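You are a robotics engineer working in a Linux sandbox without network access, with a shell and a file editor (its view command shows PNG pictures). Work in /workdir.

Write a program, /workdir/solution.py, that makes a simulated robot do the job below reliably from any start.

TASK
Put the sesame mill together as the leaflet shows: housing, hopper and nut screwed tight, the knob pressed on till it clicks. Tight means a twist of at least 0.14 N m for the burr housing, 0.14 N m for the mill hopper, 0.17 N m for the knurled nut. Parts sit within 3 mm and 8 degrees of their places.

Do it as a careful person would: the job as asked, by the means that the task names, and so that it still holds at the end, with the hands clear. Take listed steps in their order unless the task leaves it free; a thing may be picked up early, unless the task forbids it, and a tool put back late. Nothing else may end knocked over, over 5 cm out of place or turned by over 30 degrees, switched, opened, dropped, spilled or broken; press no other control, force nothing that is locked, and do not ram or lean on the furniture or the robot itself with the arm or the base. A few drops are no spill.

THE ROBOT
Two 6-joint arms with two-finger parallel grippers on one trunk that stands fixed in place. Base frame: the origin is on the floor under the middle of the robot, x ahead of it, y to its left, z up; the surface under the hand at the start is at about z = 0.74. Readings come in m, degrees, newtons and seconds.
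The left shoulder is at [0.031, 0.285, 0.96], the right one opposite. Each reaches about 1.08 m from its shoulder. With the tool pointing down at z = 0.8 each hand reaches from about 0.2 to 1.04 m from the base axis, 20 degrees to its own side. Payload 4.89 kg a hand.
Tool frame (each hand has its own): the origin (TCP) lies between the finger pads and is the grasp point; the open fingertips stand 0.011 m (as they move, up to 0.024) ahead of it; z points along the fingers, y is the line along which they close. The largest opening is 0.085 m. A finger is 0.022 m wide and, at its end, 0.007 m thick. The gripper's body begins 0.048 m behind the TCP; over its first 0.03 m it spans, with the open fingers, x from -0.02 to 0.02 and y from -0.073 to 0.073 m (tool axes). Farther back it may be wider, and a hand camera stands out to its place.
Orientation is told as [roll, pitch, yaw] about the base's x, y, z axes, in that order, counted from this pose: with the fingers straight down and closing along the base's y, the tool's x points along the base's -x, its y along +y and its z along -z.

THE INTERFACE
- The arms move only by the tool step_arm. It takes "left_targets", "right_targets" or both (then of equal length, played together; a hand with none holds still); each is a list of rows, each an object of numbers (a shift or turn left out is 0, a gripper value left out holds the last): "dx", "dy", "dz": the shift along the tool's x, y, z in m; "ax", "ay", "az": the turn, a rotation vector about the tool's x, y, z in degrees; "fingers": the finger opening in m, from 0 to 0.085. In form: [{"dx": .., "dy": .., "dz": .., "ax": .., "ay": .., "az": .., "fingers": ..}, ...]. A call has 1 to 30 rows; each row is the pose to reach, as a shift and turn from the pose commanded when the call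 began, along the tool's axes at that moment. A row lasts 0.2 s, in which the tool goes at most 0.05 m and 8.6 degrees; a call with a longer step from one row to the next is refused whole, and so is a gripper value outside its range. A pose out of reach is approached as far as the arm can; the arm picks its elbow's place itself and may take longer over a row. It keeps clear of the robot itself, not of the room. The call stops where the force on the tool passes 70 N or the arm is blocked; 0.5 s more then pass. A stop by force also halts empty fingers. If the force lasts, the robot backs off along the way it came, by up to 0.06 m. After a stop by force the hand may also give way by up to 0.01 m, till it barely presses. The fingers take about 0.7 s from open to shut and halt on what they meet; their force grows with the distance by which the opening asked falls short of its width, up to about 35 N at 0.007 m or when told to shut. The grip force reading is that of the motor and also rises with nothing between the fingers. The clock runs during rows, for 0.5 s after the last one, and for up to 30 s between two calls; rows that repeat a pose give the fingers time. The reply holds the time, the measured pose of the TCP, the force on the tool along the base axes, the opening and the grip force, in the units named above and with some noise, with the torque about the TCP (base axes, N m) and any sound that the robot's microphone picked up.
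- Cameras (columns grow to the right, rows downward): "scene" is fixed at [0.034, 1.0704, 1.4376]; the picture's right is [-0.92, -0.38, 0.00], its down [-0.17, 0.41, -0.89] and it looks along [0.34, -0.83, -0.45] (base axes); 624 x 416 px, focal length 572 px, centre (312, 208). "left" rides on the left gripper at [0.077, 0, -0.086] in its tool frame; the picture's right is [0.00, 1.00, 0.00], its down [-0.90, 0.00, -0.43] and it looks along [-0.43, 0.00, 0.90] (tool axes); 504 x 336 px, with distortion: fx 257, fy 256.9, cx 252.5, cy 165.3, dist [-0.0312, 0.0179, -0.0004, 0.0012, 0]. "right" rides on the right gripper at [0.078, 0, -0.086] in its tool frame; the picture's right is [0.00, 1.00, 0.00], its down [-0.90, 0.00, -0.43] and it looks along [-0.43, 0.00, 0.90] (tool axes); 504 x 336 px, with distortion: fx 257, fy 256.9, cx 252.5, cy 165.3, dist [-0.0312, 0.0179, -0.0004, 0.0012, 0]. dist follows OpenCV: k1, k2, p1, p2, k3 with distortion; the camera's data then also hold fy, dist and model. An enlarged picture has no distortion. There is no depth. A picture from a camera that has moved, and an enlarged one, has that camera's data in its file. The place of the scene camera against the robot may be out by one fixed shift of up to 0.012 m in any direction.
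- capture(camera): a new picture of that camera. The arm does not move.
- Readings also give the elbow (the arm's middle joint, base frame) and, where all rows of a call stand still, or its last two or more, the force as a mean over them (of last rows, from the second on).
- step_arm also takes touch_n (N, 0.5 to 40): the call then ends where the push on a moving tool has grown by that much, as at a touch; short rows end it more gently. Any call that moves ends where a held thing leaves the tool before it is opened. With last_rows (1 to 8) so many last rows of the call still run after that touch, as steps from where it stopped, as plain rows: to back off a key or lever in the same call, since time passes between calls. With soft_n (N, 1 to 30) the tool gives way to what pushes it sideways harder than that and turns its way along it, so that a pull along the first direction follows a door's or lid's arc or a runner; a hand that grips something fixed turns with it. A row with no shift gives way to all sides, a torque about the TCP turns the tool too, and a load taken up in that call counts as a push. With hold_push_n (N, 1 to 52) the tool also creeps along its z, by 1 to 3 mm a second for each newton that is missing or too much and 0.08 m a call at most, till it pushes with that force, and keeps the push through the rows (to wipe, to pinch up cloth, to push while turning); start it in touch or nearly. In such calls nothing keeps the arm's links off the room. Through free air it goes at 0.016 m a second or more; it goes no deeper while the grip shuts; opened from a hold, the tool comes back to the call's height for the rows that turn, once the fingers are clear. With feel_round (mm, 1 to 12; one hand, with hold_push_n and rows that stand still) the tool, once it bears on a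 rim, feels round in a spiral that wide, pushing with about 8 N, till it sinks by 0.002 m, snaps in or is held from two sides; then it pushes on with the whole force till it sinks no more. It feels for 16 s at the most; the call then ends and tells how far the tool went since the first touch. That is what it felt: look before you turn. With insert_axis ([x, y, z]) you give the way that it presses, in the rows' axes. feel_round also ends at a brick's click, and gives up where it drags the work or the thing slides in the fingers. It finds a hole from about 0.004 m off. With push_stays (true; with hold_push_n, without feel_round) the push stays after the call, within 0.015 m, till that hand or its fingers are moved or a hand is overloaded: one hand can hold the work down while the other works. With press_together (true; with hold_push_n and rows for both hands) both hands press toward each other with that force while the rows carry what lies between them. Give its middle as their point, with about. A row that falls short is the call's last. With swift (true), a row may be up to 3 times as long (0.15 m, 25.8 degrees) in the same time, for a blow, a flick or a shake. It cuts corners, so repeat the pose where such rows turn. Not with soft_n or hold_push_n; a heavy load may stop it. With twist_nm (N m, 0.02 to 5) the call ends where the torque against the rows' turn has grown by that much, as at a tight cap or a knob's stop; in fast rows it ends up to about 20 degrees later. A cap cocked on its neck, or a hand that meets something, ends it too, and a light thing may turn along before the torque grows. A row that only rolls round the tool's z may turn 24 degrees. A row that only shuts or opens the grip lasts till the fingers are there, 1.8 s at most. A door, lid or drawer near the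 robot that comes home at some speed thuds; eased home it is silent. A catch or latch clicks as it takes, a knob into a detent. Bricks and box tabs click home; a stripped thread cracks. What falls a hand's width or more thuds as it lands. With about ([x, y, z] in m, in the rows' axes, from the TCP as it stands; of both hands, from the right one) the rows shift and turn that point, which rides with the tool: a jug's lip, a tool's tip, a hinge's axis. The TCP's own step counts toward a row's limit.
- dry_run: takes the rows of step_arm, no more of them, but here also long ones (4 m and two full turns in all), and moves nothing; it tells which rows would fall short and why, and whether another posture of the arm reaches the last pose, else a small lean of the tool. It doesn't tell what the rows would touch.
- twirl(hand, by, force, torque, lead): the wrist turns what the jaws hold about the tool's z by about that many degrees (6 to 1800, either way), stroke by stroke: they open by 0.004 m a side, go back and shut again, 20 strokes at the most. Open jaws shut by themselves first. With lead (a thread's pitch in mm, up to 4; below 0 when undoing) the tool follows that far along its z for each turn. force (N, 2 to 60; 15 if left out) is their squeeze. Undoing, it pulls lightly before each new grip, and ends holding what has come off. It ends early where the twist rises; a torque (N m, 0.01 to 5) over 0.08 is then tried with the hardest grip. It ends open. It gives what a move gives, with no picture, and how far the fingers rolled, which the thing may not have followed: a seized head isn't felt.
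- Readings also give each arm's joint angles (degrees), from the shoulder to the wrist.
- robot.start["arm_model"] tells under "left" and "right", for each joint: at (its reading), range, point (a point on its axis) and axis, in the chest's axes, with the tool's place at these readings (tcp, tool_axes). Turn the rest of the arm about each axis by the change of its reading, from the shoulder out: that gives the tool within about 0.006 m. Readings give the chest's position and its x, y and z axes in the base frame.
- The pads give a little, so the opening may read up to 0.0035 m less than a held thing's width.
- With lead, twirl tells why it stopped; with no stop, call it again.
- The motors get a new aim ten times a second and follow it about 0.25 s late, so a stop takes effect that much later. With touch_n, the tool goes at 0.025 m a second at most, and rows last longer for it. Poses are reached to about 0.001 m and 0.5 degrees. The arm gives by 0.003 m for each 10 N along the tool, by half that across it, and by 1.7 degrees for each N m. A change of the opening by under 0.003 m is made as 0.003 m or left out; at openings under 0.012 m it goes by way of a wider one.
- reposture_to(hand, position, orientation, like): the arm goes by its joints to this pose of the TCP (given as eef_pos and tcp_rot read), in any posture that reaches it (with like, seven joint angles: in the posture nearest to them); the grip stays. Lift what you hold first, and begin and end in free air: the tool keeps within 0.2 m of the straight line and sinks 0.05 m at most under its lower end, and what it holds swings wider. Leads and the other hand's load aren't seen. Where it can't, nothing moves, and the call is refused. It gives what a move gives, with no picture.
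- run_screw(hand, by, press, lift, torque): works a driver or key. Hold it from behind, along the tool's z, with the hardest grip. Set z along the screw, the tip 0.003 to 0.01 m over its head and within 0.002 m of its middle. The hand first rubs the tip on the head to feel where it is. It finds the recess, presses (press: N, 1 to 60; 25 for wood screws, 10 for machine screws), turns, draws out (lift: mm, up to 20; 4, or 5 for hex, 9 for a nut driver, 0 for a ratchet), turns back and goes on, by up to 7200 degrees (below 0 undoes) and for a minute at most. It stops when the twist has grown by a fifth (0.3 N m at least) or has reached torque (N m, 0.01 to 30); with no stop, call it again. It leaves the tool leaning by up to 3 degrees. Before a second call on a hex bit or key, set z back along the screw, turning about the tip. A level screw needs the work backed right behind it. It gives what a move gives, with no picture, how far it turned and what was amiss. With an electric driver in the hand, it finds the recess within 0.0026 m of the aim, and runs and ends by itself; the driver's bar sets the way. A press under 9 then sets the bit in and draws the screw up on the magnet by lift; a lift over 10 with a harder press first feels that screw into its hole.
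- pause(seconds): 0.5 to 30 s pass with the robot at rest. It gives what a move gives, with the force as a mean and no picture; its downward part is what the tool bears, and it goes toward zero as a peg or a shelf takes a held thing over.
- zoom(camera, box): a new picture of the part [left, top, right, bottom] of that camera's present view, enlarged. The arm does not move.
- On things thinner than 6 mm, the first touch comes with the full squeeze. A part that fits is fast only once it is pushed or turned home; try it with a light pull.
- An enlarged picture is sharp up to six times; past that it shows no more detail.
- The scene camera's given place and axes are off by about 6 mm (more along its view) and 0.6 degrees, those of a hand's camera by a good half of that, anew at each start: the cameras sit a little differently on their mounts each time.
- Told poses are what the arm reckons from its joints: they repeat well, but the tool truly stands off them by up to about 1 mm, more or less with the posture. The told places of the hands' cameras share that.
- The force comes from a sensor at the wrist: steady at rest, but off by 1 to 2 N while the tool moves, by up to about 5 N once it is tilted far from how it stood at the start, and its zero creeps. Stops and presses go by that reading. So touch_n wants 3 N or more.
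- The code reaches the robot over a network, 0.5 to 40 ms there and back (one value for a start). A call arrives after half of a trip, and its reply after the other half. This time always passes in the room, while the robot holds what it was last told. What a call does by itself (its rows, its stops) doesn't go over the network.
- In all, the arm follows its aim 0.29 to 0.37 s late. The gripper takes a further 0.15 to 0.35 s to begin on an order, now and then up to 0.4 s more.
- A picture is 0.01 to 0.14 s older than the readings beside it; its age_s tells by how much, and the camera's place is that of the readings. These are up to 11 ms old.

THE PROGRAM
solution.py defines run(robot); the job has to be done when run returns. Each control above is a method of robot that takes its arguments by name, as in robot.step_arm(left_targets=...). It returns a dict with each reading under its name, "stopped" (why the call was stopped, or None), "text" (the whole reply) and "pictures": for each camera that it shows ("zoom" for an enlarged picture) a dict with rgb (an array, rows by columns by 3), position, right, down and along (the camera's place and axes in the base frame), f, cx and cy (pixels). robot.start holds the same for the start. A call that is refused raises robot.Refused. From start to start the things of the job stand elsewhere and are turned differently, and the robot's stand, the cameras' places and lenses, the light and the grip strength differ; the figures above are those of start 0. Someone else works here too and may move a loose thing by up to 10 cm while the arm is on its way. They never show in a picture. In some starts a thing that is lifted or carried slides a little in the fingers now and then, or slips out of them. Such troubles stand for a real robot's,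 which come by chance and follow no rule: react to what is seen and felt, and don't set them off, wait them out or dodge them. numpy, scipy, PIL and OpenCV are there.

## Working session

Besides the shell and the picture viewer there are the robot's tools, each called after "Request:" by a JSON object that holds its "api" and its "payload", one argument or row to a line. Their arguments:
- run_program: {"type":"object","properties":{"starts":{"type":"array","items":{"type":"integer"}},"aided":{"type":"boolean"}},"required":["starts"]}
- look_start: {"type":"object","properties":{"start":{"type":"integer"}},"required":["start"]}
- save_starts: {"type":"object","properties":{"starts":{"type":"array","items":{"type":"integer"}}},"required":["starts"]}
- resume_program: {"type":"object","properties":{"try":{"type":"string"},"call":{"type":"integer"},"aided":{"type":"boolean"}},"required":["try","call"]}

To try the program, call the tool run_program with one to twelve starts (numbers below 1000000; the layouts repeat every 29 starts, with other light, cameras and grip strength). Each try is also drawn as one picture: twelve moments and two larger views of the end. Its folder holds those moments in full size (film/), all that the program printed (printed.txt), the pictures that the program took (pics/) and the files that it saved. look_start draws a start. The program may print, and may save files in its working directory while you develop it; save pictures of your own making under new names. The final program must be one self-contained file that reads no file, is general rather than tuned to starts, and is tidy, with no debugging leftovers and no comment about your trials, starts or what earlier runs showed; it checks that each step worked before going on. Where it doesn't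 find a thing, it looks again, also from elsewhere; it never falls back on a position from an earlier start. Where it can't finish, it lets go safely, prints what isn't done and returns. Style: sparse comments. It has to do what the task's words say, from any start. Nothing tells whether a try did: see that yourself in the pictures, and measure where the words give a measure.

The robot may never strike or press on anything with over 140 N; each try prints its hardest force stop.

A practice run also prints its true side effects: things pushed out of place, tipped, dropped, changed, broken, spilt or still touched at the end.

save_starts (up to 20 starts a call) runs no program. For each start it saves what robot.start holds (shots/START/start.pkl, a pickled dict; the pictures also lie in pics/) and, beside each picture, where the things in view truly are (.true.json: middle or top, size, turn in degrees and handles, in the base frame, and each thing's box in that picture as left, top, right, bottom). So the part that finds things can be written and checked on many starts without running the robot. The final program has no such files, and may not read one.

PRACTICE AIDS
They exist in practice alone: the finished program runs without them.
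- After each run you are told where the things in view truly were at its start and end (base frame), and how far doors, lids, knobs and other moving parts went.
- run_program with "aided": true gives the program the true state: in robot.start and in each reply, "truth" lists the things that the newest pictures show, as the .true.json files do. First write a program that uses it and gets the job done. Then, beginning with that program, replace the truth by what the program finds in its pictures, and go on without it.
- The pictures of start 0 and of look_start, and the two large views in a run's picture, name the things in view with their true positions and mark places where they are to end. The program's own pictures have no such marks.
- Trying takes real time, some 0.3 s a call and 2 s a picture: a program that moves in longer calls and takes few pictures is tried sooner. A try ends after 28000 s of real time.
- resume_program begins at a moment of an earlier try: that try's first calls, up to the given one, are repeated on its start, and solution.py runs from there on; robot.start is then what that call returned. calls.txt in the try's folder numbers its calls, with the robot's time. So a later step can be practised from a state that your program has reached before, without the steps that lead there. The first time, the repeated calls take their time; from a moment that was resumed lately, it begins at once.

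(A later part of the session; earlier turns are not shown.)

```bash
cd /workdir && wc -l src/*.py && cat src/kin.py src/shapes.py src/vision.py
```

```text
  109 src/dev.py
   28 src/devmove.py
  129 src/hand.py
  518 src/job.py
  142 src/kin.py
  118 src/scene.py
  214 src/search.py
  135 src/shapes.py
   87 src/survey.py
  153 src/vision.py
 1633 total
import numpy as np
import cv2
from scipy.optimize import least_squares, linear_sum_assignment
from scipy.spatial.transform import Rotation

MM = 0.001
UP = np.array([0.0, 0.0, 1.0])
DOWN = np.diag([-1.0, 1.0, -1.0])


def unit(v):
    return v / np.maximum(np.linalg.norm(v, axis=-1, keepdims=True), 1e-12)


def spin(axis, degrees):
    return Rotation.from_rotvec(np.asarray(axis, float) * degrees, degrees=True).as_matrix()


def pose(position=(0, 0, 0), axes=np.eye(3)):
    T = np.eye(4)
    T[:3, :3], T[:3, 3] = axes, position
    return T


def inv(T):
    return pose(-T[:3, :3].T @ T[:3, 3], T[:3, :3].T)


def apply(T, points):
    return points @ T[:3, :3].T + T[:3, 3]


def shifted(T, by):
    return pose(T[:3, 3] + by, T[:3, :3])


def backed(T, by):
    return T @ pose((0, 0, -by))


def turned(T, centre, degrees):
    """A pose turned about the vertical through centre."""
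    return pose(centre, spin(UP, degrees)) @ pose(-centre) @ T


def posture(tilt, heading):
    """Axes of a part whose top leans by tilt toward the heading."""
    return spin(UP, heading) @ spin([0, 1, 0], tilt)


def yaw_of(T):
    return np.degrees(np.arctan2(T[1, 0], T[0, 0]))


def tilt_of(T):
    return angle(T[:3, 2], UP)


def wrap(degrees, period=360.0):
    return (degrees + period / 2) % period - period / 2


def angle(a, b):
    return np.degrees(np.arccos(np.clip(unit(a) @ unit(b), -1, 1)))


def turn_of(R):
    return Rotation.from_matrix(R).as_rotvec(degrees=True)


def between(A, B, share):
    return pose(A[:3, 3] + share * (B[:3, 3] - A[:3, 3]), A[:3, :3] @ spin(turn_of(A[:3, :3].T @ B[:3, :3]), share))


class Linkage:
    """Closed-form kinematics of one arm, elbow up, worked out for the left and mirrored for the right."""

    def __init__(self, model, chest):
        p = np.array(model['point']) + chest
        self.mirror = np.diag([1.0, np.sign(p[0, 1] - chest[1]), 1.0, 1.0])
        self.shoulder, self.base = p[0], self.mirror[:3, :3] @ p[0]
        self.limits = np.array(model['range'])[[0, 1, 3, 4, 5, 6]]
        self.upper, self.fore, self.side, self.neck, self.tool = 0.425, 0.392, 0.134, 0.1, 0.242

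    def solve(self, T):
        """Joint angles and the places of elbow and wrist joints; None if out of reach."""
        T = self.mirror @ T @ self.mirror
        d = T[:3, 2]
        third = T[:3, 3] - self.tool * d
        v = third - self.base
        span = np.hypot(v[0], v[1])
        if span < self.side + 0.02:
            return None
        q1 = -np.arctan2(v[1], v[0]) - np.arcsin(self.side / span)
        ahead, across = np.array([np.cos(q1), -np.sin(q1), 0]), np.array([np.sin(q1), np.cos(q1), 0])
        w = unit(np.cross(d, across))
        second = third - self.neck * w
        first = second + self.side * across
        r, z = (first - self.base) @ ahead, first[2] - self.base[2]
        bend = (r * r + z * z - self.upper ** 2 - self.fore ** 2) / (2 * self.upper * self.fore)
        if abs(bend) > 1:
            return None
        q3 = np.arccos(bend)
        q2 = np.arctan2(r, z) - np.arctan2(self.fore * np.sin(q3), self.upper + self.fore * bend)
        q4 = q2 + q3 + np.arctan2(w[2], w @ ahead)
        q5 = np.arccos(-d @ across)
        q6 = np.arctan2(np.cross(w, T[:3, 0]) @ d, -w @ T[:3, 0])
        elbow = self.base + self.upper * (np.sin(q2) * ahead + np.cos(q2) * UP)
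        return np.degrees([q1, q2, q3, q4, q5, q6]), np.array([elbow, first, second, third]) @ self.mirror[:3, :3]

    def slack(self, T):
        """Degrees to the nearest joint limit, singular posture, or posture in which the arm meets the robot."""
        found = self.solve(T)
        if found is None:
            return -90.0
        q = found[0]
        backward = q[1] + 44 + 0.65 * min(q[0] + 45, 0)
        return min((q - self.limits[:, 0]).min(), (self.limits[:, 1] - q).min(), q[2] - 12, 160 - q[2], q[4] - 14, 166 - q[4], backward)

    def raised(self, T, height):
        """The pose lifted to that height, leaning outward if need be, or as near to it as the arm reaches."""
        across = unit(np.cross(T[:3, 3] - self.shoulder, UP))
        lifted = (pose(T[:3, 3] + UP * lift, spin(across, lean) @ T[:3, :3]) for lift in np.arange(height - T[2, 3], 1e-4, -0.01) for lean in (0, 4, 8, 14))
        return next((P for P in lifted if self.slack(P) > 4), T)

    def polar(self, T):
        q = self.solve(T)[0]
        p = (self.mirror @ T)[:3, 3] - self.base
        return np.array([q[0], (spin(UP, q[0]) @ p)[0], p[2], q[3] - q[1] - q[2], q[4], q[5]])

    def from_polar(self, u):
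        R = spin([0, 1, 0], -u[3]) @ spin([1, 0, 0], u[4] - 90) @ spin(UP, u[5]) @ DOWN
        swing = spin(UP, -u[0])
        p = self.base + swing @ [u[1], self.tool * R[1, 2] - self.side, u[2]]
        return self.mirror @ pose(p, swing @ R) @ self.mirror

    def arc(self, A, B):
        """A way from A to B that swings round the shoulder and unwinds the wrist."""
        a, b = self.polar(A), self.polar(B)
        size = abs(b - a)
        n = int(max(np.linalg.norm(B[:3, 3] - A[:3, 3]) / 0.03, (size[0] + size[3:].sum()) / 10, 0)) + 1
        return [self.from_polar(a + (b - a) * k / n) for k in range(1, n)] + [B]


def outline(corners, closed=True, gap=1.0):
    """Points and tangents along a polyline."""
    corners = np.array(corners, float)
    ends = np.roll(corners, -1, 0)
    pieces = []
    for a, b in list(zip(corners, ends))[:None if closed else -1]:
        n = int(np.linalg.norm(b - a) / gap + 0.5) or 1
        pieces.append(np.c_[a + np.outer((np.arange(n) + 0.5) / n, b - a), np.tile(unit(b - a), (n, 1))])
    return np.vstack(pieces)


def loop(r, z, x=0.0, wave=0.0, lobes=0):
    a = np.linspace(0, 2 * np.pi, int(np.clip(4 * r + 12, 6 * lobes, 72)), endpoint=False)
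    r = r + wave * np.cos(lobes * a)
    points = np.c_[x + r * np.cos(a), r * np.sin(a), z + 0 * a]
    return np.c_[points, unit(np.roll(points, -1, 0) - np.roll(points, 1, 0))]


def hexagon(flats, z):
    a = np.radians(np.arange(30, 390, 60))
    return outline(np.c_[np.c_[np.cos(a), np.sin(a)] * flats / np.sqrt(3), z + 0 * a], gap=0.7)


def both_ends(edges):
    return np.vstack([edges, edges * [-1, -1, 1, -1, -1, 1]])


class Shape:
    """A turned part in mm: its half section (r, z) counter-clockwise, the circles that show, and its key edges."""

    def __init__(self, section, rims, keys=(), period=0, opaque=None, rounded=np.inf, lobed=False):
        self.section = np.array(section) * MM
        self.radius, self.height = self.section.max(0)
        self.middle = UP * self.height / 2
        self.reach = np.hypot(self.radius, self.height / 2)
        self.period, self.lobed = period, lobed
        scale = [MM] * 3 + [1] * 3
        self.rims = np.vstack([loop(r, z) for r, z in rims]) * scale
        self.keys = np.vstack([np.empty((0, 6)), *keys]) * scale
        filled = np.zeros((600, 300), np.uint8)
        for polygon in opaque or [section]:
            cv2.fillPoly(filled, [np.int32(np.round(np.array(polygon) * 5)) + [0, 10]], 1)
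        self.filled = cv2.erode(filled, np.ones((5, 5), np.uint8)) > 0
        flanks = outline(self.section, gap=1.5 * MM)
        self.flanks = flanks[flanks[:, 3] > 0.2]
        self.skin = np.array([spin(UP, 137.5 * k) @ [r, 0, z] for k, (r, z, _, _) in enumerate(flanks) if r > 0.25 * self.radius])
        self.bends = np.vstack([np.empty((0, 10))] + [
            np.c_[loop(*here) * scale, np.tile(np.r_[np.subtract(here, before), np.subtract(after, here)], (len(loop(*here)), 1))]
            for before, here, after in zip(section, section[1:], section[2:]) if here[1] >= rounded and after[1] > here[1]])

    def hides(self, points, eye):
        rays = unit(eye - points)
        nearest = ((self.middle - points) * rays).sum(1, keepdims=True)
        start = np.maximum(nearest - self.reach, 0)
        t = start + np.maximum(nearest + self.reach - start, 0) * np.linspace(0, 1, 40)
        x, y, z = (points[:, None, k] + t * rays[:, None, k] for k in range(3))
        rows = np.clip(z * 5000 + 10.5, 0, 599).astype(int)
        return self.filled[rows, np.minimum(np.hypot(x, y) * 5000 + 0.5, 299).astype(int)].any(1)

    def edges(self, eye, keyed):
        """Points and tangents of the edges seen from eye, all in the part's frame."""
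        r, z, dr, dz = self.flanks.T
        c = (r + dr / dz * (eye[2] - z)) / max(np.hypot(*eye[:2]), 1e-6)
        r, z, dr, dz, c = np.tile(np.array([r, z, dr, dz, c])[:, abs(c) < 0.97], 2)
        a = np.arctan2(eye[1], eye[0]) + np.arccos(c) * np.repeat([1, -1], len(c) // 2)
        sides = np.c_[r * np.cos(a), r * np.sin(a), z, dr * np.cos(a), dr * np.sin(a), dz]
        ray = eye - self.bends[:, :3]
        out = (ray[:, :2] * unit(self.bends[:, :2])).sum(1, keepdims=True)
        grazed = (out * self.bends[:, 7::2] - ray[:, 2:] * self.bends[:, 6::2]).prod(1) < 0
        found = self.keys if keyed and self.lobed else np.vstack([self.rims, sides, self.bends[grazed, :6]] + [self.keys] * keyed)
        return found[~self.hides(found[:, :3], eye)]


PIN = 68 * MM
SHAPES = {
    'cup': Shape(
        [(0, 0), (42.8, 0), (42.4, 6.5), (30.5, 14), (29, 38), (25.3, 38), (25.3, 45.2), (24.4, 46), (21, 46), (21, 8), (0, 8)],
        [(42.9, 0.5), (42.4, 6.5), (30.5, 14), (29, 38), (25.3, 45.2), (24.4, 46), (20.98, 46)]),
    'housing': Shape(
        [(25.7, 0), (29.2, 0), (28.8, 22), (25.3, 22), (25.3, 29.2), (24.4, 30), (21, 30), (21, 14.2), (16.5, 14.2),
         (16.5, 8), (25.7, 8)],
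        [(29.2, 0), (29, 8), (28.8, 22), (25.3, 29.2), (24.4, 30), (21, 30), (16.5, 14.2), (16.5, 8), (7, 12.2), (4.2, 12.2)],
        [both_ends(outline([(21, s * 4.5, 30), (24.6, s * 4.5, 30)], False, 0.25)) for s in (-1, 1)]
        + [edges[abs(edges[:, 1]) > 5] for edges in (loop(24.4, 30), loop(25.3, 29.2))]
        + [outline(np.array([(7.5, s * 1.8, 12), (16, s * 1.8, 12)]) @ spin(UP, -a), False, 0.5) for s in (-1, 1) for a in (90, 210, 330)], 360),
    'shaft': Shape(
        [(0, 0), (2, 0), (3, 1), (3, 11), (7, 11), (7, 13.7), (3.8, 13.7), (3.8, 93.5), (2.9, 96.5), (2.9, 106), (2, 107.5),
         (0, 107.5)],
        [(2, 0), (7, 11), (7, 13.7), (2, 107.5), (2.9, 106)], [hexagon(7, 93.5)], 60),
    'tip': Shape(
        [(0, 88), (3.5, 88), (3.5, 93.5), (2.9, 96.5), (2.9, 106), (2, 107.5), (0, 107.5)], [(2, 107.5), (2.9, 106)], [hexagon(7, 93.5)], 60),
    'cone': Shape(
        [(4, 0), (12, 0), (12, 1.5), (8.9, 12.9), (8.7, 25.3), (8, 26.3), (4, 26.3)], [(12.4, 1.5), (9, 25.3), (4.05, 26.3)],
        [hexagon(7.7, 26.3), loop(9, 25.3, wave=-0.5, lobes=6), loop(9.3, 12.9, wave=-0.5, lobes=6), loop(12.4, 1.5, wave=0.45, lobes=12)],
        60, lobed=True),
    'ring': Shape(
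        [(13.5, 0), (20.4, 0), (20.4, 24), (17, 24)], [(20.4, 0), (20.3, 24), (16.95, 24), (13.5, 0)],
        [both_ends(outline([(20.3, -3, z), (24.3, -3, z), (24.3, 3, z), (20.3, 3, z)], False, 0.6)) for z in (9, 15)], 180),
    'sleeve': Shape(
        [(4.4, 0), (7.5, 0), (7.5, 45), (4.4, 45)], [(7.4, 0), (7.3, 45), (4.9, 45), (4.9, 0)]),
    'hopper': Shape(
        [(25.7, 0), (29.2, 0), (29, 49.4), (28.2, 50), (25.7, 50)],
        [(29.2, 0), (29.2, 7), (29, 49.5), (25.7, 50), (25.7, 19.2), (25.7, 16.4), (18, 19.2), (18, 16.4)],
        opaque=[[(25.7, 0), (29.2, 0), (29.2, 7), (25.7, 7)], [(18, 16.4), (25.7, 16.4), (25.7, 19.2), (18, 19.2)]]),
    'lid': Shape(
        [(8, 0), (24, 0), (25.2, 1.2), (25.2, 7), (29, 7), (29, 15.4), (27.5, 17), (8, 17)],
        [(24, 0), (29, 7), (29, 15.4), (27.5, 17), (8, 17), (8, 0)]),
    'crank': Shape(
        [(4, 0), (9.5, 0), (9.5, 12.3), (4, 12.3)], [(9.5, 0), (9.5, 12.3), (4.05, 12.3)],
        [hexagon(7.7, 12.3), loop(2.6, 17.5, 68),
         outline([(11, -5.75, 3.5), (73.3, -5.75, 3.5), (73.3, 5.75, 3.5), (11, 5.75, 3.5)], False, 1.5)], 360),
    'nut': Shape(
        [(3, 0), (7.5, 0), (12, 3.7), (12, 13.3), (11, 15.1), (0, 16.6), (0, 13), (3, 13)],
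        [(12.1, 3.7), (12.1, 13.3), (11, 15.1), (7.5, 0), (3.5, 0)]),
    'knob': Shape(
        [(3.2, 0), (7.8, 0), (11.1, 12), (11.8, 16), (12, 24), (9, 28.3), (5, 29.5), (0, 30), (0, 15), (3.2, 15)],
        [(7.8, 0), (4, 0)], rounded=5),
}


def tip(opening):
    """How far the fingertips stand ahead of the TCP."""
    return np.interp(opening, [0, 0.012, 0.024, 0.04, 0.058, 0.07, 0.085], [24, 24.2, 23.7, 22.3, 19.3, 15.9, 10.7]) * MM


def finger_boxes(opening):
    """Low and high corners of pads and knuckles in the tool's frame."""
    y, z = opening / 2, tip(opening)
    boxes = np.array([[(-0.011, y, z - 0.038), (0.011, y + 0.007, z)],
                      [(-0.008, y, z - 0.038), (0.008, y + 0.014, z - 0.009)],
                      [(-0.019, y + 0.001, -0.06), (0.019, y + 0.018, z - 0.038)],
                      [(-0.014, y, -0.08), (0.014, 0.058 + 0.35 * y, z - 0.046)]])
    return np.vstack([boxes, np.sort(boxes * [1, -1, 1], 1)])


class Shot:
    """A picture with the pose of its camera, and of the tool whose fingers may be in the way."""

    def __init__(self, picture, camera, tool, opening):
        self.f, self.centre = picture['f'], np.array([picture['cx'], picture['cy']])
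        self.rgb = picture['rgb']
        if np.any(picture.get('dist', 0)):
            matrix = np.array([[self.f, 0, picture['cx']], [0, picture['fy'], picture['cy']], [0, 0, 1]])
            self.rgb = cv2.undistort(self.rgb, matrix, np.array(picture['dist'], float))
        self.camera, self.tool, self.opening = camera, tool, opening
        self.size = np.array(self.rgb.shape[1::-1])
        self.cache = {}

    @property
    def eye(self):
        return self.camera[:3, 3]

    def project(self, points):
        q = (points - self.eye) @ self.camera[:3, :3]
        return self.centre + self.f * q[..., :2] / np.maximum(q[..., 2:], 0.01)

    def on_level(self, pixels, z):
        rays = np.insert((pixels - self.centre) / self.f, 2, 1, -1) @ self.camera[:3, :3].T
        return self.eye + rays * (z - self.eye[2]) / np.minimum(rays[..., 2:], -1e-3)

    def scale(self, point):
        return self.f / np.linalg.norm(point - self.eye)

    def behind_fingers(self, points):
        eye = apply(inv(self.tool), self.eye)
        rays = apply(inv(self.tool), points) - eye + 1e-9
        t = (finger_boxes(self.opening)[:, :, None] - eye) / rays
        enter = t.min(1).max(-1)
        return ((enter < t.max(1).min(-1)) & (enter < 0.995)).any(0)

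    def shows(self, points):
        pixels = self.project(points)
        return ((pixels > 3) & (pixels < self.size - 4)).all(-1) & ~self.behind_fingers(points)

    def smooth(self, blur):
        if blur not in self.cache:
            self.cache[blur] = cv2.GaussianBlur(self.rgb.astype(np.float32), (0, 0), blur)
        return self.cache[blur]

    def grain(self, blur):
        """Edge direction as a doubled angle; its length nears 1 on clear edges."""
        if ('grain', blur) not in self.cache:
            gx, gy = (cv2.Sobel(self.smooth(blur), -1, *order, scale=0.125) for order in ((1, 0), (0, 1)))
            xx, yy, xy = (gx * gx).sum(2), (gy * gy).sum(2), (gx * gy).sum(2)
            self.cache['grain', blur] = np.dstack([xx - yy, 2 * xy]) / (xx + yy + (5 / blur) ** 2)[..., None]
        return self.cache['grain', blur]

    def edges(self, shape, T, keyed=False, others=()):
        """The visible edge points of a part at pose T, their pixels and their normals in the picture."""
        local = shape.edges(apply(inv(T), self.eye), keyed)
        points, tangents = apply(T, local[:, :3]), local[:, 3:] @ T[:3, :3].T
        seen = self.shows(points)
        for other, at in others:
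            seen &= ~other.hides(apply(inv(at), points), apply(inv(at), self.eye))
        return self.traced(points[seen], tangents[seen])

    def traced(self, points, tangents):
        pixels = self.project(points)
        return points, pixels, unit(self.project(points + tangents * 1e-4) - pixels)[:, ::-1] * [1, -1]

    def agreement(self, pixels, normals, blur):
        """Per point, how well the picture shows an edge with this normal, from -1 to 1."""
        doubled = np.stack([normals[..., 0] ** 2 - normals[..., 1] ** 2, 2 * normals[..., 0] * normals[..., 1]], -1)
        return (sample(self.grain(blur), pixels) * doubled).sum(-1)

    def edge_offsets(self, pixels, normals, spread):
        """Distance along each normal to the likeliest edge, and how clear that edge is."""
        pitch = max(0.6, spread / 4)
        steps = np.arange(-11, 12) * pitch
        colours = sample(self.smooth(1 if spread < 5 else 2), pixels[:, None] + steps[:, None] * normals[:, None])
        slope = np.linalg.norm(colours[:, 2:] - colours[:, :-2], axis=2)
        before, here, after = slope[:, :-2], slope[:, 1:-1], slope[:, 2:]
        merit = np.sqrt(here) * np.exp(-0.5 * (steps[2:-2] / spread) ** 2) * ((here >= before) & (here > after))
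        best = np.arange(len(pixels)), merit.argmax(1)
        a, b, c = before[best], here[best], after[best]
        offsets = steps[2:-2][best[1]] + pitch * np.clip(0.5 * (a - c) / np.minimum(a - 2 * b + c, -1e-6), -0.5, 0.5)
        return offsets, (merit[best] > 0) * b * b / (b * b + 60 * pitch ** 2)


def sample(image, pixels):
    if pixels.size == 0:
        return np.zeros(pixels.shape[:-1] + image.shape[2:])
    grid = np.float32(pixels.reshape(len(pixels), -1, 2))
    return cv2.remap(image, grid, None, cv2.INTER_LINEAR).reshape(pixels.shape[:-1] + image.shape[2:])


def match(shape, T, shots, keyed=False, others=(), blur=1):
    values = np.concatenate([s.agreement(*s.edges(shape, T, keyed, others)[1:], blur) for s in shots])
    return values.sum() / (len(values) + 10)


def fit(shape, start, shots, slack, keyed=False, others=(), spreads=(2, 1.2, 0.7, 0.4, 0.3, 0.25), frame=np.eye(3), pivot=None):
    """Pull a part's pose onto the edges in the pictures; slack is the expected error along and about frame, in mm and degrees."""
    weight = np.diag(1 / (np.array(slack) * np.repeat([MM, np.pi / 180], 3)) ** 2)
    pivot = shape.middle if pivot is None else pivot
    T, moved = start, np.zeros(6)
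    for spread in spreads:
        centre = apply(T, pivot)
        rows, gaps, trust = [], [], []
        for shot in shots:
            points, pixels, normals = shot.edges(shape, T, keyed, others)
            scale = shot.scale(centre)
            offsets, clear = shot.edge_offsets(pixels, normals, max(spread * MM * scale, 1.2))
            push = np.stack([((shot.project(points + 1e-4 * axis) - pixels) * normals).sum(1) for axis in frame.T], 1) * 1e4
            rows.append(np.c_[push, np.cross((points - centre) @ frame, push)] / scale)
            gaps.append(offsets / scale)
            trust.append(clear)
        rows, gaps, trust = np.vstack(rows), np.concatenate(gaps), np.concatenate(trust)
        step, noise = np.zeros(6), spread * MM
        for _ in range(4):
            w = trust / (1 + ((gaps - rows @ step) / (0.6 * noise)) ** 2) / noise ** 2
            step = np.linalg.solve(rows.T * w @ rows + weight, rows.T * w @ gaps - weight @ moved)
        moved += step
        R = spin(frame @ step[3:], 180 / np.pi) @ T[:3, :3]
        T = pose(centre + frame @ step[:3] - R @ pivot, R)
    return T


def slide(shape, T, shots, radius, step=0.8 * MM, keyed=False, others=()):
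    """Try a pose at all level shifts within radius; returns the best match and the pose there."""
    ticks = np.arange(-int(radius / step), int(radius / step) + 1) * step
    shifts = np.stack(np.meshgrid(ticks, ticks, [0]), -1).reshape(-1, 1, 3)
    values, count = np.zeros(len(shifts)), 10
    for shot in shots:
        points, _, normals = shot.edges(shape, T, keyed, others)
        every = len(points) // 100 + 1
        blur = max(round(0.6 * step * shot.scale(T[:3, 3])), 1)
        values += shot.agreement(shot.project(points[::every] + shifts), normals[::every], blur).sum(1)
        count += len(points[::every])
    return values.max() / count, shifted(T, shifts[values.argmax(), 0])


def find_key(shape, T, shots, others=()):
    """Turn a part about its axis to where its slots, lugs, hexagon or arm show best."""
    turns = np.arange(-shape.period / 2, shape.period / 2, 1.5)
    values = np.zeros(len(turns))
    for k, turn in enumerate(turns):
        at = T @ pose(axes=spin(UP, turn))
        points, tangents = apply(at, shape.keys[:, :3]), shape.keys[:, 3:] @ at[:3, :3].T
        for shot in shots:
            seen = shot.shows(points)
            for other, place in [(shape, at), *others]:
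                seen &= ~other.hides(apply(inv(place), points), apply(inv(place), shot.eye))
            values[k] += shot.agreement(*shot.traced(points[seen], tangents[seen])[1:], 1).sum()
    values = sum(np.roll(values, k) * w for k, w in zip(range(-2, 3), (1, 2, 3, 2, 1)))
    return T @ pose(axes=spin(UP, turns[values.argmax()]))
```

```bash
cd /workdir && cat src/hand.py src/survey.py src/scene.py
```

```text
class Failure(Exception):
    """A step that did not work."""


class Dropped(Failure):
    """The held part has left the fingers."""


class Hand:
    """One arm with its gripper and camera."""

    def __init__(self, robot, name):
        self.robot, self.name = robot, name
        self.side = 1 if name == 'left' else -1
        self.links = Linkage(robot.start['arm_model'][name], np.array(robot.start['chest position']))
        self.sag = 0.0
        self.read(robot.start)
        self.aim = self.now
        picture = robot.start['pictures'][name]
        self.mount = inv(self.now) @ pose(picture['position'], camera_axes(picture))
        self.lens = picture['f'], np.array([picture['cx'], picture['cy']]), np.array(picture['rgb'].shape[1::-1])
        self.misfit = np.zeros(6)
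        self.part, self.held = None, np.eye(4)
        self.snapped = False

    def read(self, reply):
        position, turns, self.force, self.torque, opening = (
            np.array(reply[f'{self.name}_{key}'], float) for key in ('eef_pos', 'tcp_rot', 'wrist_force', 'torque', 'gripper_width'))
        self.now = pose(position - UP * self.sag, Rotation.from_euler('xyz', turns, degrees=True).as_matrix() @ DOWN)
        self.opening = float(opening)

    @property
    def yaw(self):
        return yaw_of(self.now @ pose(axes=DOWN))

    @property
    def load(self):
        return self.now @ self.held

    def follow(self, path, fingers=None, pace=1.0, rest=0, **options):
        """Moves through the poses; returns why it was stopped, or None."""
        steps, A = [], self.aim
        for B in path:
            turn = turn_of(A[:3, :3].T @ B[:3, :3])
            most = 22 if np.hypot(*turn[:2]) < 1e-3 and np.allclose(A[:3, 3], B[:3, 3], atol=1e-6) else 8.4
            n = int(max(np.linalg.norm(B[:3, 3] - A[:3, 3]) / 0.045, np.linalg.norm(turn) / most) / pace) + 1
            steps += [between(A, B, (k + 1) / n) for k in range(n)]
            A = B
        steps += [A] * rest
        for first in range(0, len(steps), 30):
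            rows = []
            for B in steps[first:first + 30]:
                step = inv(self.aim) @ B
                rows.append(dict(zip(('dx', 'dy', 'dz', 'ax', 'ay', 'az'), np.r_[step[:3, 3], turn_of(step[:3, :3])].tolist())))
                if fingers is not None:
                    rows[-1]['fingers'] = float(np.clip(fingers, 0, 0.085))
            reply = self.robot.step_arm(**{f'{self.name}_targets': rows}, **options)
            self.read(reply)
            self.snapped |= any(line.startswith('heard') and ('snap' in line or 'click' in line) for line in reply['text'].splitlines())
            stopped = reply['stopped']
            astray = stopped or 'hold_push_n' in options or np.linalg.norm(self.now[:3, 3] - B[:3, 3]) > 0.004
            self.aim = self.now if astray else B
            if stopped and self.part and 'left the tool' in stopped:
                raise Dropped(f'the {self.part} slipped out')
            if stopped:
                return stopped
        return None

    def grip(self, opening):
        self.follow([self.aim], opening)

    def push(self, force, rows=3):
        self.follow([self.aim] * rows, hold_push_n=force)

    def roll(self, degrees, **options):
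        """Turns clockwise about the tool's axis; returns whether the twist stopped it, and how far it got."""
        before = self.yaw
        stopped = self.follow([self.aim @ pose(axes=spin(UP, a)) for a in (degrees / 2, degrees)], **options)
        return bool(stopped), (before - self.yaw + 30) % 360 - 30

    def ease(self):
        """Takes off a push, whose aim lies deeper than the tool by the arm's give."""
        if self.force[2] > 4:
            self.follow([backed(self.aim, self.force[2] * 0.45 * MM)], rest=1)
            self.aim = self.now

    def settle(self, B):
        """Takes out the small error that a move leaves."""
        for _ in range(2):
            error = inv(self.now) @ B
            if np.linalg.norm(error[:3, 3]) < 0.25 * MM and np.linalg.norm(turn_of(error[:3, :3])) < 0.25:
                break
            self.aim = self.now
            self.follow([B], rest=1)
        self.aim = B

    def camera(self, tool):
        return tool @ self.mount @ pose(self.misfit[:3], spin(self.misfit[3:], 180 / np.pi))

    def viewpoint(self, point, axes, distance, above=18):
        """The tool pose with these axes from which the point shows that many degrees above the picture's middle."""
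        camera = self.camera(pose(axes=axes))
        ray = camera[:3, :3] @ [0, -np.sin(np.radians(above)), np.cos(np.radians(above))]
        return pose(point - distance * ray - camera[:3, 3], axes)

    def shoot(self, point=None, radius=None):
        """A whole picture, or an enlarged one of a ball round the point."""
        if point is None:
            picture = self.robot.capture(camera=self.name)['pictures'][self.name]
        else:
            f, centre, size = self.lens
            q = apply(inv(self.camera(self.now)), point)
            half = np.clip(f * radius * np.linalg.norm(q) / q[2] ** 2, size[1] / 12, size[1] / 2.2) * size / size[1]
            middle = np.clip(centre + f * q[:2] / max(q[2], 0.01), half, size - half)
            box = np.round(np.r_[middle - half, middle + half]).astype(int).tolist()
            picture = self.robot.zoom(camera=self.name, box=box)['pictures']['zoom']
        tool = pose(self.now[:3, 3], camera_axes(picture) @ self.mount[:3, :3].T)
        return Shot(picture, self.camera(tool), tool, self.opening)


def camera_axes(picture):
    return Rotation.from_matrix(np.column_stack([picture['right'], picture['down'], picture['along']])).as_matrix()


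def facing(yaw=0.0, pitch=0.0):
    """Tool axes: pointing down, pitched toward the camera's side by so many degrees, then turned about the vertical."""
    return spin(UP, yaw) @ spin([0, 1, 0], -pitch) @ DOWN


CELL = 0.0025
CELLS = np.stack(np.meshgrid(np.arange(0.12, 1.12, CELL), np.arange(-0.72, 0.72, CELL), [0], indexing='ij'), -1)[:, :, 0]
# log lightness, red and blue of each part against the table's grey
TONES = {
    'cup': (-0.2, -0.18, -0.06), 'housing': (0, 0.02, -0.04), 'shaft': (0, 0.08, -0.15), 'cone': (0.27, 0.02, -0.05),
    'ring': (0.25, 0.02, -0.05), 'sleeve': (-0.8, 0.09, -0.07), 'hopper': (0, 0.06, -0.13), 'lid': (0, 0.24, -0.26),
    'crank': (0.1, 0.05, -0.1), 'nut': (0, 0.15, -0.85), 'knob': (-0.1, 0.3, -0.33)}


def tone(rgb):
    logs = np.log(rgb + 5)
    return np.stack([logs[..., 1], logs[..., 0] - logs[..., 1], logs[..., 2] - logs[..., 1]], -1)


class Chart:
    """The table from above, pieced together from wide shots."""

    def __init__(self, shots, table):
        self.shots, self.cells = shots, CELLS + UP * (table + 0.008)
        weights, tones, corners = [], [], []
        for shot in shots:
            seen = np.uint8(shot.shows(self.cells[::4, ::4].reshape(-1, 3))).reshape(self.cells[::4, ::4].shape[:2])
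            seen = cv2.resize(cv2.erode(seen, np.ones((3, 3), np.uint8)), self.cells.shape[1::-1]) > 0
            distance = np.linalg.norm(self.cells - shot.eye, axis=-1)
            seen &= distance < 0.7
            pixels = shot.project(self.cells)
            seen_tones = tone(sample(shot.smooth(1), pixels))
            plain = seen_tones[seen]
            greyness = plain @ [-0.5, -2, 2]
            shot.grey = np.median(plain[greyness >= np.percentile(greyness, 70)], 0)
            grain, spread = shot.grain(1), 0.009 * shot.f / (shot.eye[2] - table)
            corner = cv2.GaussianBlur(np.linalg.norm(grain, axis=2), (0, 0), spread)
            corner -= np.linalg.norm(cv2.GaussianBlur(grain, (0, 0), spread), axis=2)
            weights.append(seen / distance ** 4)
            tones.append(seen_tones - shot.grey)
            corners.append(np.log(sample(corner, pixels) + 0.02))
        weights = np.array(weights) / (np.sum(weights, 0) + 1e-9)
        self.tones = np.float32((np.array(tones) * weights[..., None]).sum(0))
        self.corners = np.float32(np.exp((np.array(corners) * weights).sum(0)) * (weights.sum(0) > 0.5))

    def stamp(self, image, patches, yaws, allowed):
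        """The level pose at which patches (x, y, half sizes, weight) sum up most of the image."""
        ticks = np.arange(-0.27, 0.271, CELL)
        around = np.stack(np.meshgrid(ticks, ticks, [0], indexing='ij'), -1)[:, :, 0]
        found = []
        for yaw in yaws:
            local = (around @ spin(UP, yaw))[..., :2]
            kernel = sum(weight * np.clip((half - abs(local - at)) / CELL + 0.5, 0, 1).prod(-1) for at, half, weight in patches)
            response = np.where(allowed, cv2.filter2D(image, -1, np.float32(kernel), borderType=cv2.BORDER_CONSTANT), -np.inf)
            found.append((response.max(), pose(CELLS.reshape(-1, 3)[response.argmax()], spin(UP, yaw))))
        return max(found, key=lambda f: f[0])[1]

    def board(self, side):
        wood = np.clip(self.tones[..., 1] - self.tones[..., 2], 0.05, 0.25)
        inner, edge, outer = (np.array(BOARD[:2]) + by for by in (-0.02, 0, 0.018))
        patches = [((0, 0), inner, -1), ((0, 0), edge, 2), ((0, 0), outer, -1)]
        return self.stamp(wood, patches, np.arange(-45, 45, 1.5), side * CELLS[..., 1] > 0.1)

    def leaflet(self, cup):
        """The middle of the leaflet's lower edge."""
        blue = self.tones[..., 0] + self.tones[..., 2]
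        step = np.clip(np.roll(blue, -3, 0) - np.roll(blue, 3, 0), 0.05, 0.3) - 0.05
        patches = [((0, 0), (0.005, 0.21), 2), ((0, 0), (0.005, 0.26), -1)]
        ahead = CELLS - cup
        return self.stamp(step, patches, np.arange(-24, 25, 1.5), (abs(ahead[..., 0] - 0.19) < 0.13) & (abs(ahead[..., 1]) < 0.25))

    def spots(self, allowed, most):
        """Places with edges in all directions, the clearest first."""
        smooth = cv2.GaussianBlur(self.corners, (0, 0), 0.005 / CELL)
        peaks = (smooth >= cv2.dilate(smooth, np.ones((15, 15), np.uint8))) & (smooth > 0.12) & allowed
        return self.cells[peaks][np.argsort(-smooth[peaks])[:most]]

    def nearest(self, point, count=3):
        shots = [shot for shot in self.shots if shot.shows(point + np.array([[0, 0, 0], [0, 0, 0.03]])).all()]
        return sorted(shots, key=lambda shot: np.linalg.norm(shot.eye - point))[:count]


def likeness(name, T, shots):
    """How well the colour at that pose suits the part, up to 1."""
    shape, seen = SHAPES[name], [np.empty((0, 3))]
    for shot in shots:
        points = apply(T, shape.skin[~shape.hides(shape.skin, apply(inv(T), shot.eye))])
        seen.append(tone(sample(shot.smooth(1), shot.project(points[shot.shows(points)]))) - shot.grey)
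    seen = np.vstack(seen)
    return np.exp(-(((np.median(seen, 0) - TONES[name]) / [1.0, 0.25, 0.5]) ** 2).sum()) if len(seen) else 0.0


BOARD = 0.14, 0.13, 0.009


class Solid:
    """A box, or with two half sizes a cylinder, round the origin of T."""

    def __init__(self, T, *half):
        self.back, self.half = inv(T), np.array(half)

    def distance(self, points):
        q = apply(self.back, points)
        if len(self.half) == 2:
            q = np.c_[np.hypot(q[:, 0], q[:, 1]), q[:, 2]]
        q = abs(q) - self.half


def solids_of(name, T):
    shape = SHAPES[name]
    if name == 'cup':
        return [Solid(T @ pose((0, 0, 0.006)), 0.043, 0.006), Solid(T @ pose(shape.middle), 0.03, 0.023)]
    if name == 'shaft':
        return [Solid(T @ pose(shape.middle), 0.004, shape.height / 2), Solid(T @ pose((0, 0, 0.012)), 0.007, 0.002)]
    found = [Solid(T @ pose(shape.middle), shape.radius, shape.height / 2)]
    if name == 'ring':
        found.append(Solid(T @ pose(shape.middle), 0.0243, 0.003, 0.003))
    if name == 'crank':
        found += [Solid(T @ pose((0.04, 0, 0.002)), 0.034, 0.006, 0.002), Solid(T @ pose((PIN, 0, 0.01)), 0.003, 0.008)]
    return found


def hull(opening):
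    """Balls (x, y, z, r) that fill out the gripper and its camera, in the tool's frame."""
    balls = []
    for low, high in [*finger_boxes(opening), [(-0.02, -0.04, -0.08), (0.02, 0.04, -0.048)]]:
        ticks = [np.linspace(a, b, int((b - a) / 0.009) + 2) for a, b in zip(low, high)]
        balls.append(np.stack(np.meshgrid(*ticks, [0]), -1).reshape(-1, 4))
    body = [(0, 0, z, 0.04) for z in np.arange(-0.11, -0.24, -0.025)]
    return np.vstack(balls + body + [(0.08, 0, -0.096, 0.024), (0.055, 0, -0.115, 0.018)])


def points_of(name, T):
    """Points all over a part at pose T."""
    shape = SHAPES[name]
    return apply(T, np.vstack([shape.rims[::4, :3], shape.keys[::4, :3], shape.skin, np.outer(np.linspace(0, 2, 12), shape.middle)]))


class Scene:
    """Where things are, and how to move among them."""

    def __init__(self, robot):
        self.hands = self.left, self.right = Hand(robot, 'left'), Hand(robot, 'right')
        self.table = 0.74
        self.parts = {}
        self.boards = []
        # till the table has been charted, anything as tall as the shaft may stand anywhere
        self.fixtures = [self.blanket(0.11)]

    def blanket(self, height):
        return Solid(pose((0, 0, self.table + height - 1)), 3, 3, 1)

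    def floors(self):
        return [self.blanket(0)] + [Solid(pose((x, y, self.table), spin(UP, yaw)), *BOARD) for x, y, yaw in self.boards]

    def things(self, without=None):
        return self.fixtures + [solid for name, T in self.parts.items() if name != without for solid in solids_of(name, T)]

    def levels(self, point, margin=0.0):
        """The heights of table and boards within margin of a point."""
        gap = min((np.max(abs(apply(board.back, point)[:2]) - BOARD[:2]) for board in self.floors()[1:]), default=1)
        return [self.table] * bool(gap >= -margin) + [self.table + BOARD[2]] * bool(gap < margin)

    def body(self, hand, opening=None):
        balls = hull(hand.opening if opening is None else opening)
        if hand.part:
            balls = np.vstack([balls, np.insert(points_of(hand.part, hand.held), 3, 0.002, 1)])
        return balls

    def room(self, hand, poses, balls, solids):
        """The least gap between the arm and the solids over these poses; below 0 where one is out of reach."""
        if min(hand.links.slack(T) for T in poses) < 2:
            return -1.0
        points, radii = [], []
        for T in poses:
            elbow, *wrist = hand.links.solve(T)[1]
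            points += [apply(T, balls[:, :3]), wrist, np.linspace(elbow, wrist[0], 6)]
            radii += [balls[:, 3], [0.06] * 3, [0.05] * 6]
        points, radii = np.vstack(points), np.concatenate(radii)
        return min((solid.distance(points) - radii).min() for solid in solids)

    def clear(self, hand, T):
        return self.room(hand, [T], self.body(hand), self.things() + [self.blanket(0.03)]) > 0.015

    def route(self, hand, A, B, opening=None):
        """The lowest clear way from A to B: up, across and down."""
        balls, solids = self.body(hand, opening), self.things() + [self.blanket(0.022 if hand.part else 0.047)]
        for height in np.arange(min(A[2, 3], B[2, 3]), self.table + 0.5, 0.015):
            a, b = hand.links.raised(A, height), hand.links.raised(B, height)
            if self.room(hand, [a, b], balls, solids) > 0.014:
                way = [hand.links.raised(T, height) for T in hand.links.arc(a, b)]
                if self.room(hand, way, balls, solids) > 0.014:
                    return [a] * 3 * (a is not A) + way + [b, B] * (b is not B)
        raise Failure(f'the {hand.name} arm finds no clear way')

    def travel(self, hand, B, opening=None):
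        if opening is None and np.allclose(hand.aim, B, atol=0.001):
            return
        stopped = hand.follow(self.route(hand, hand.aim, B, opening), opening, rest=2)
        if stopped or np.linalg.norm(hand.now[:3, 3] - B[:3, 3]) > 0.015:
            raise Failure(f'the {hand.name} arm did not arrive ({stopped or "out of reach"})')

    def park(self, hand):
        self.travel(hand, pose((0.42, hand.side * 0.55, self.table + 0.33), DOWN))

    def other(self, hand):
        return self.right if hand is self.left else self.left
```

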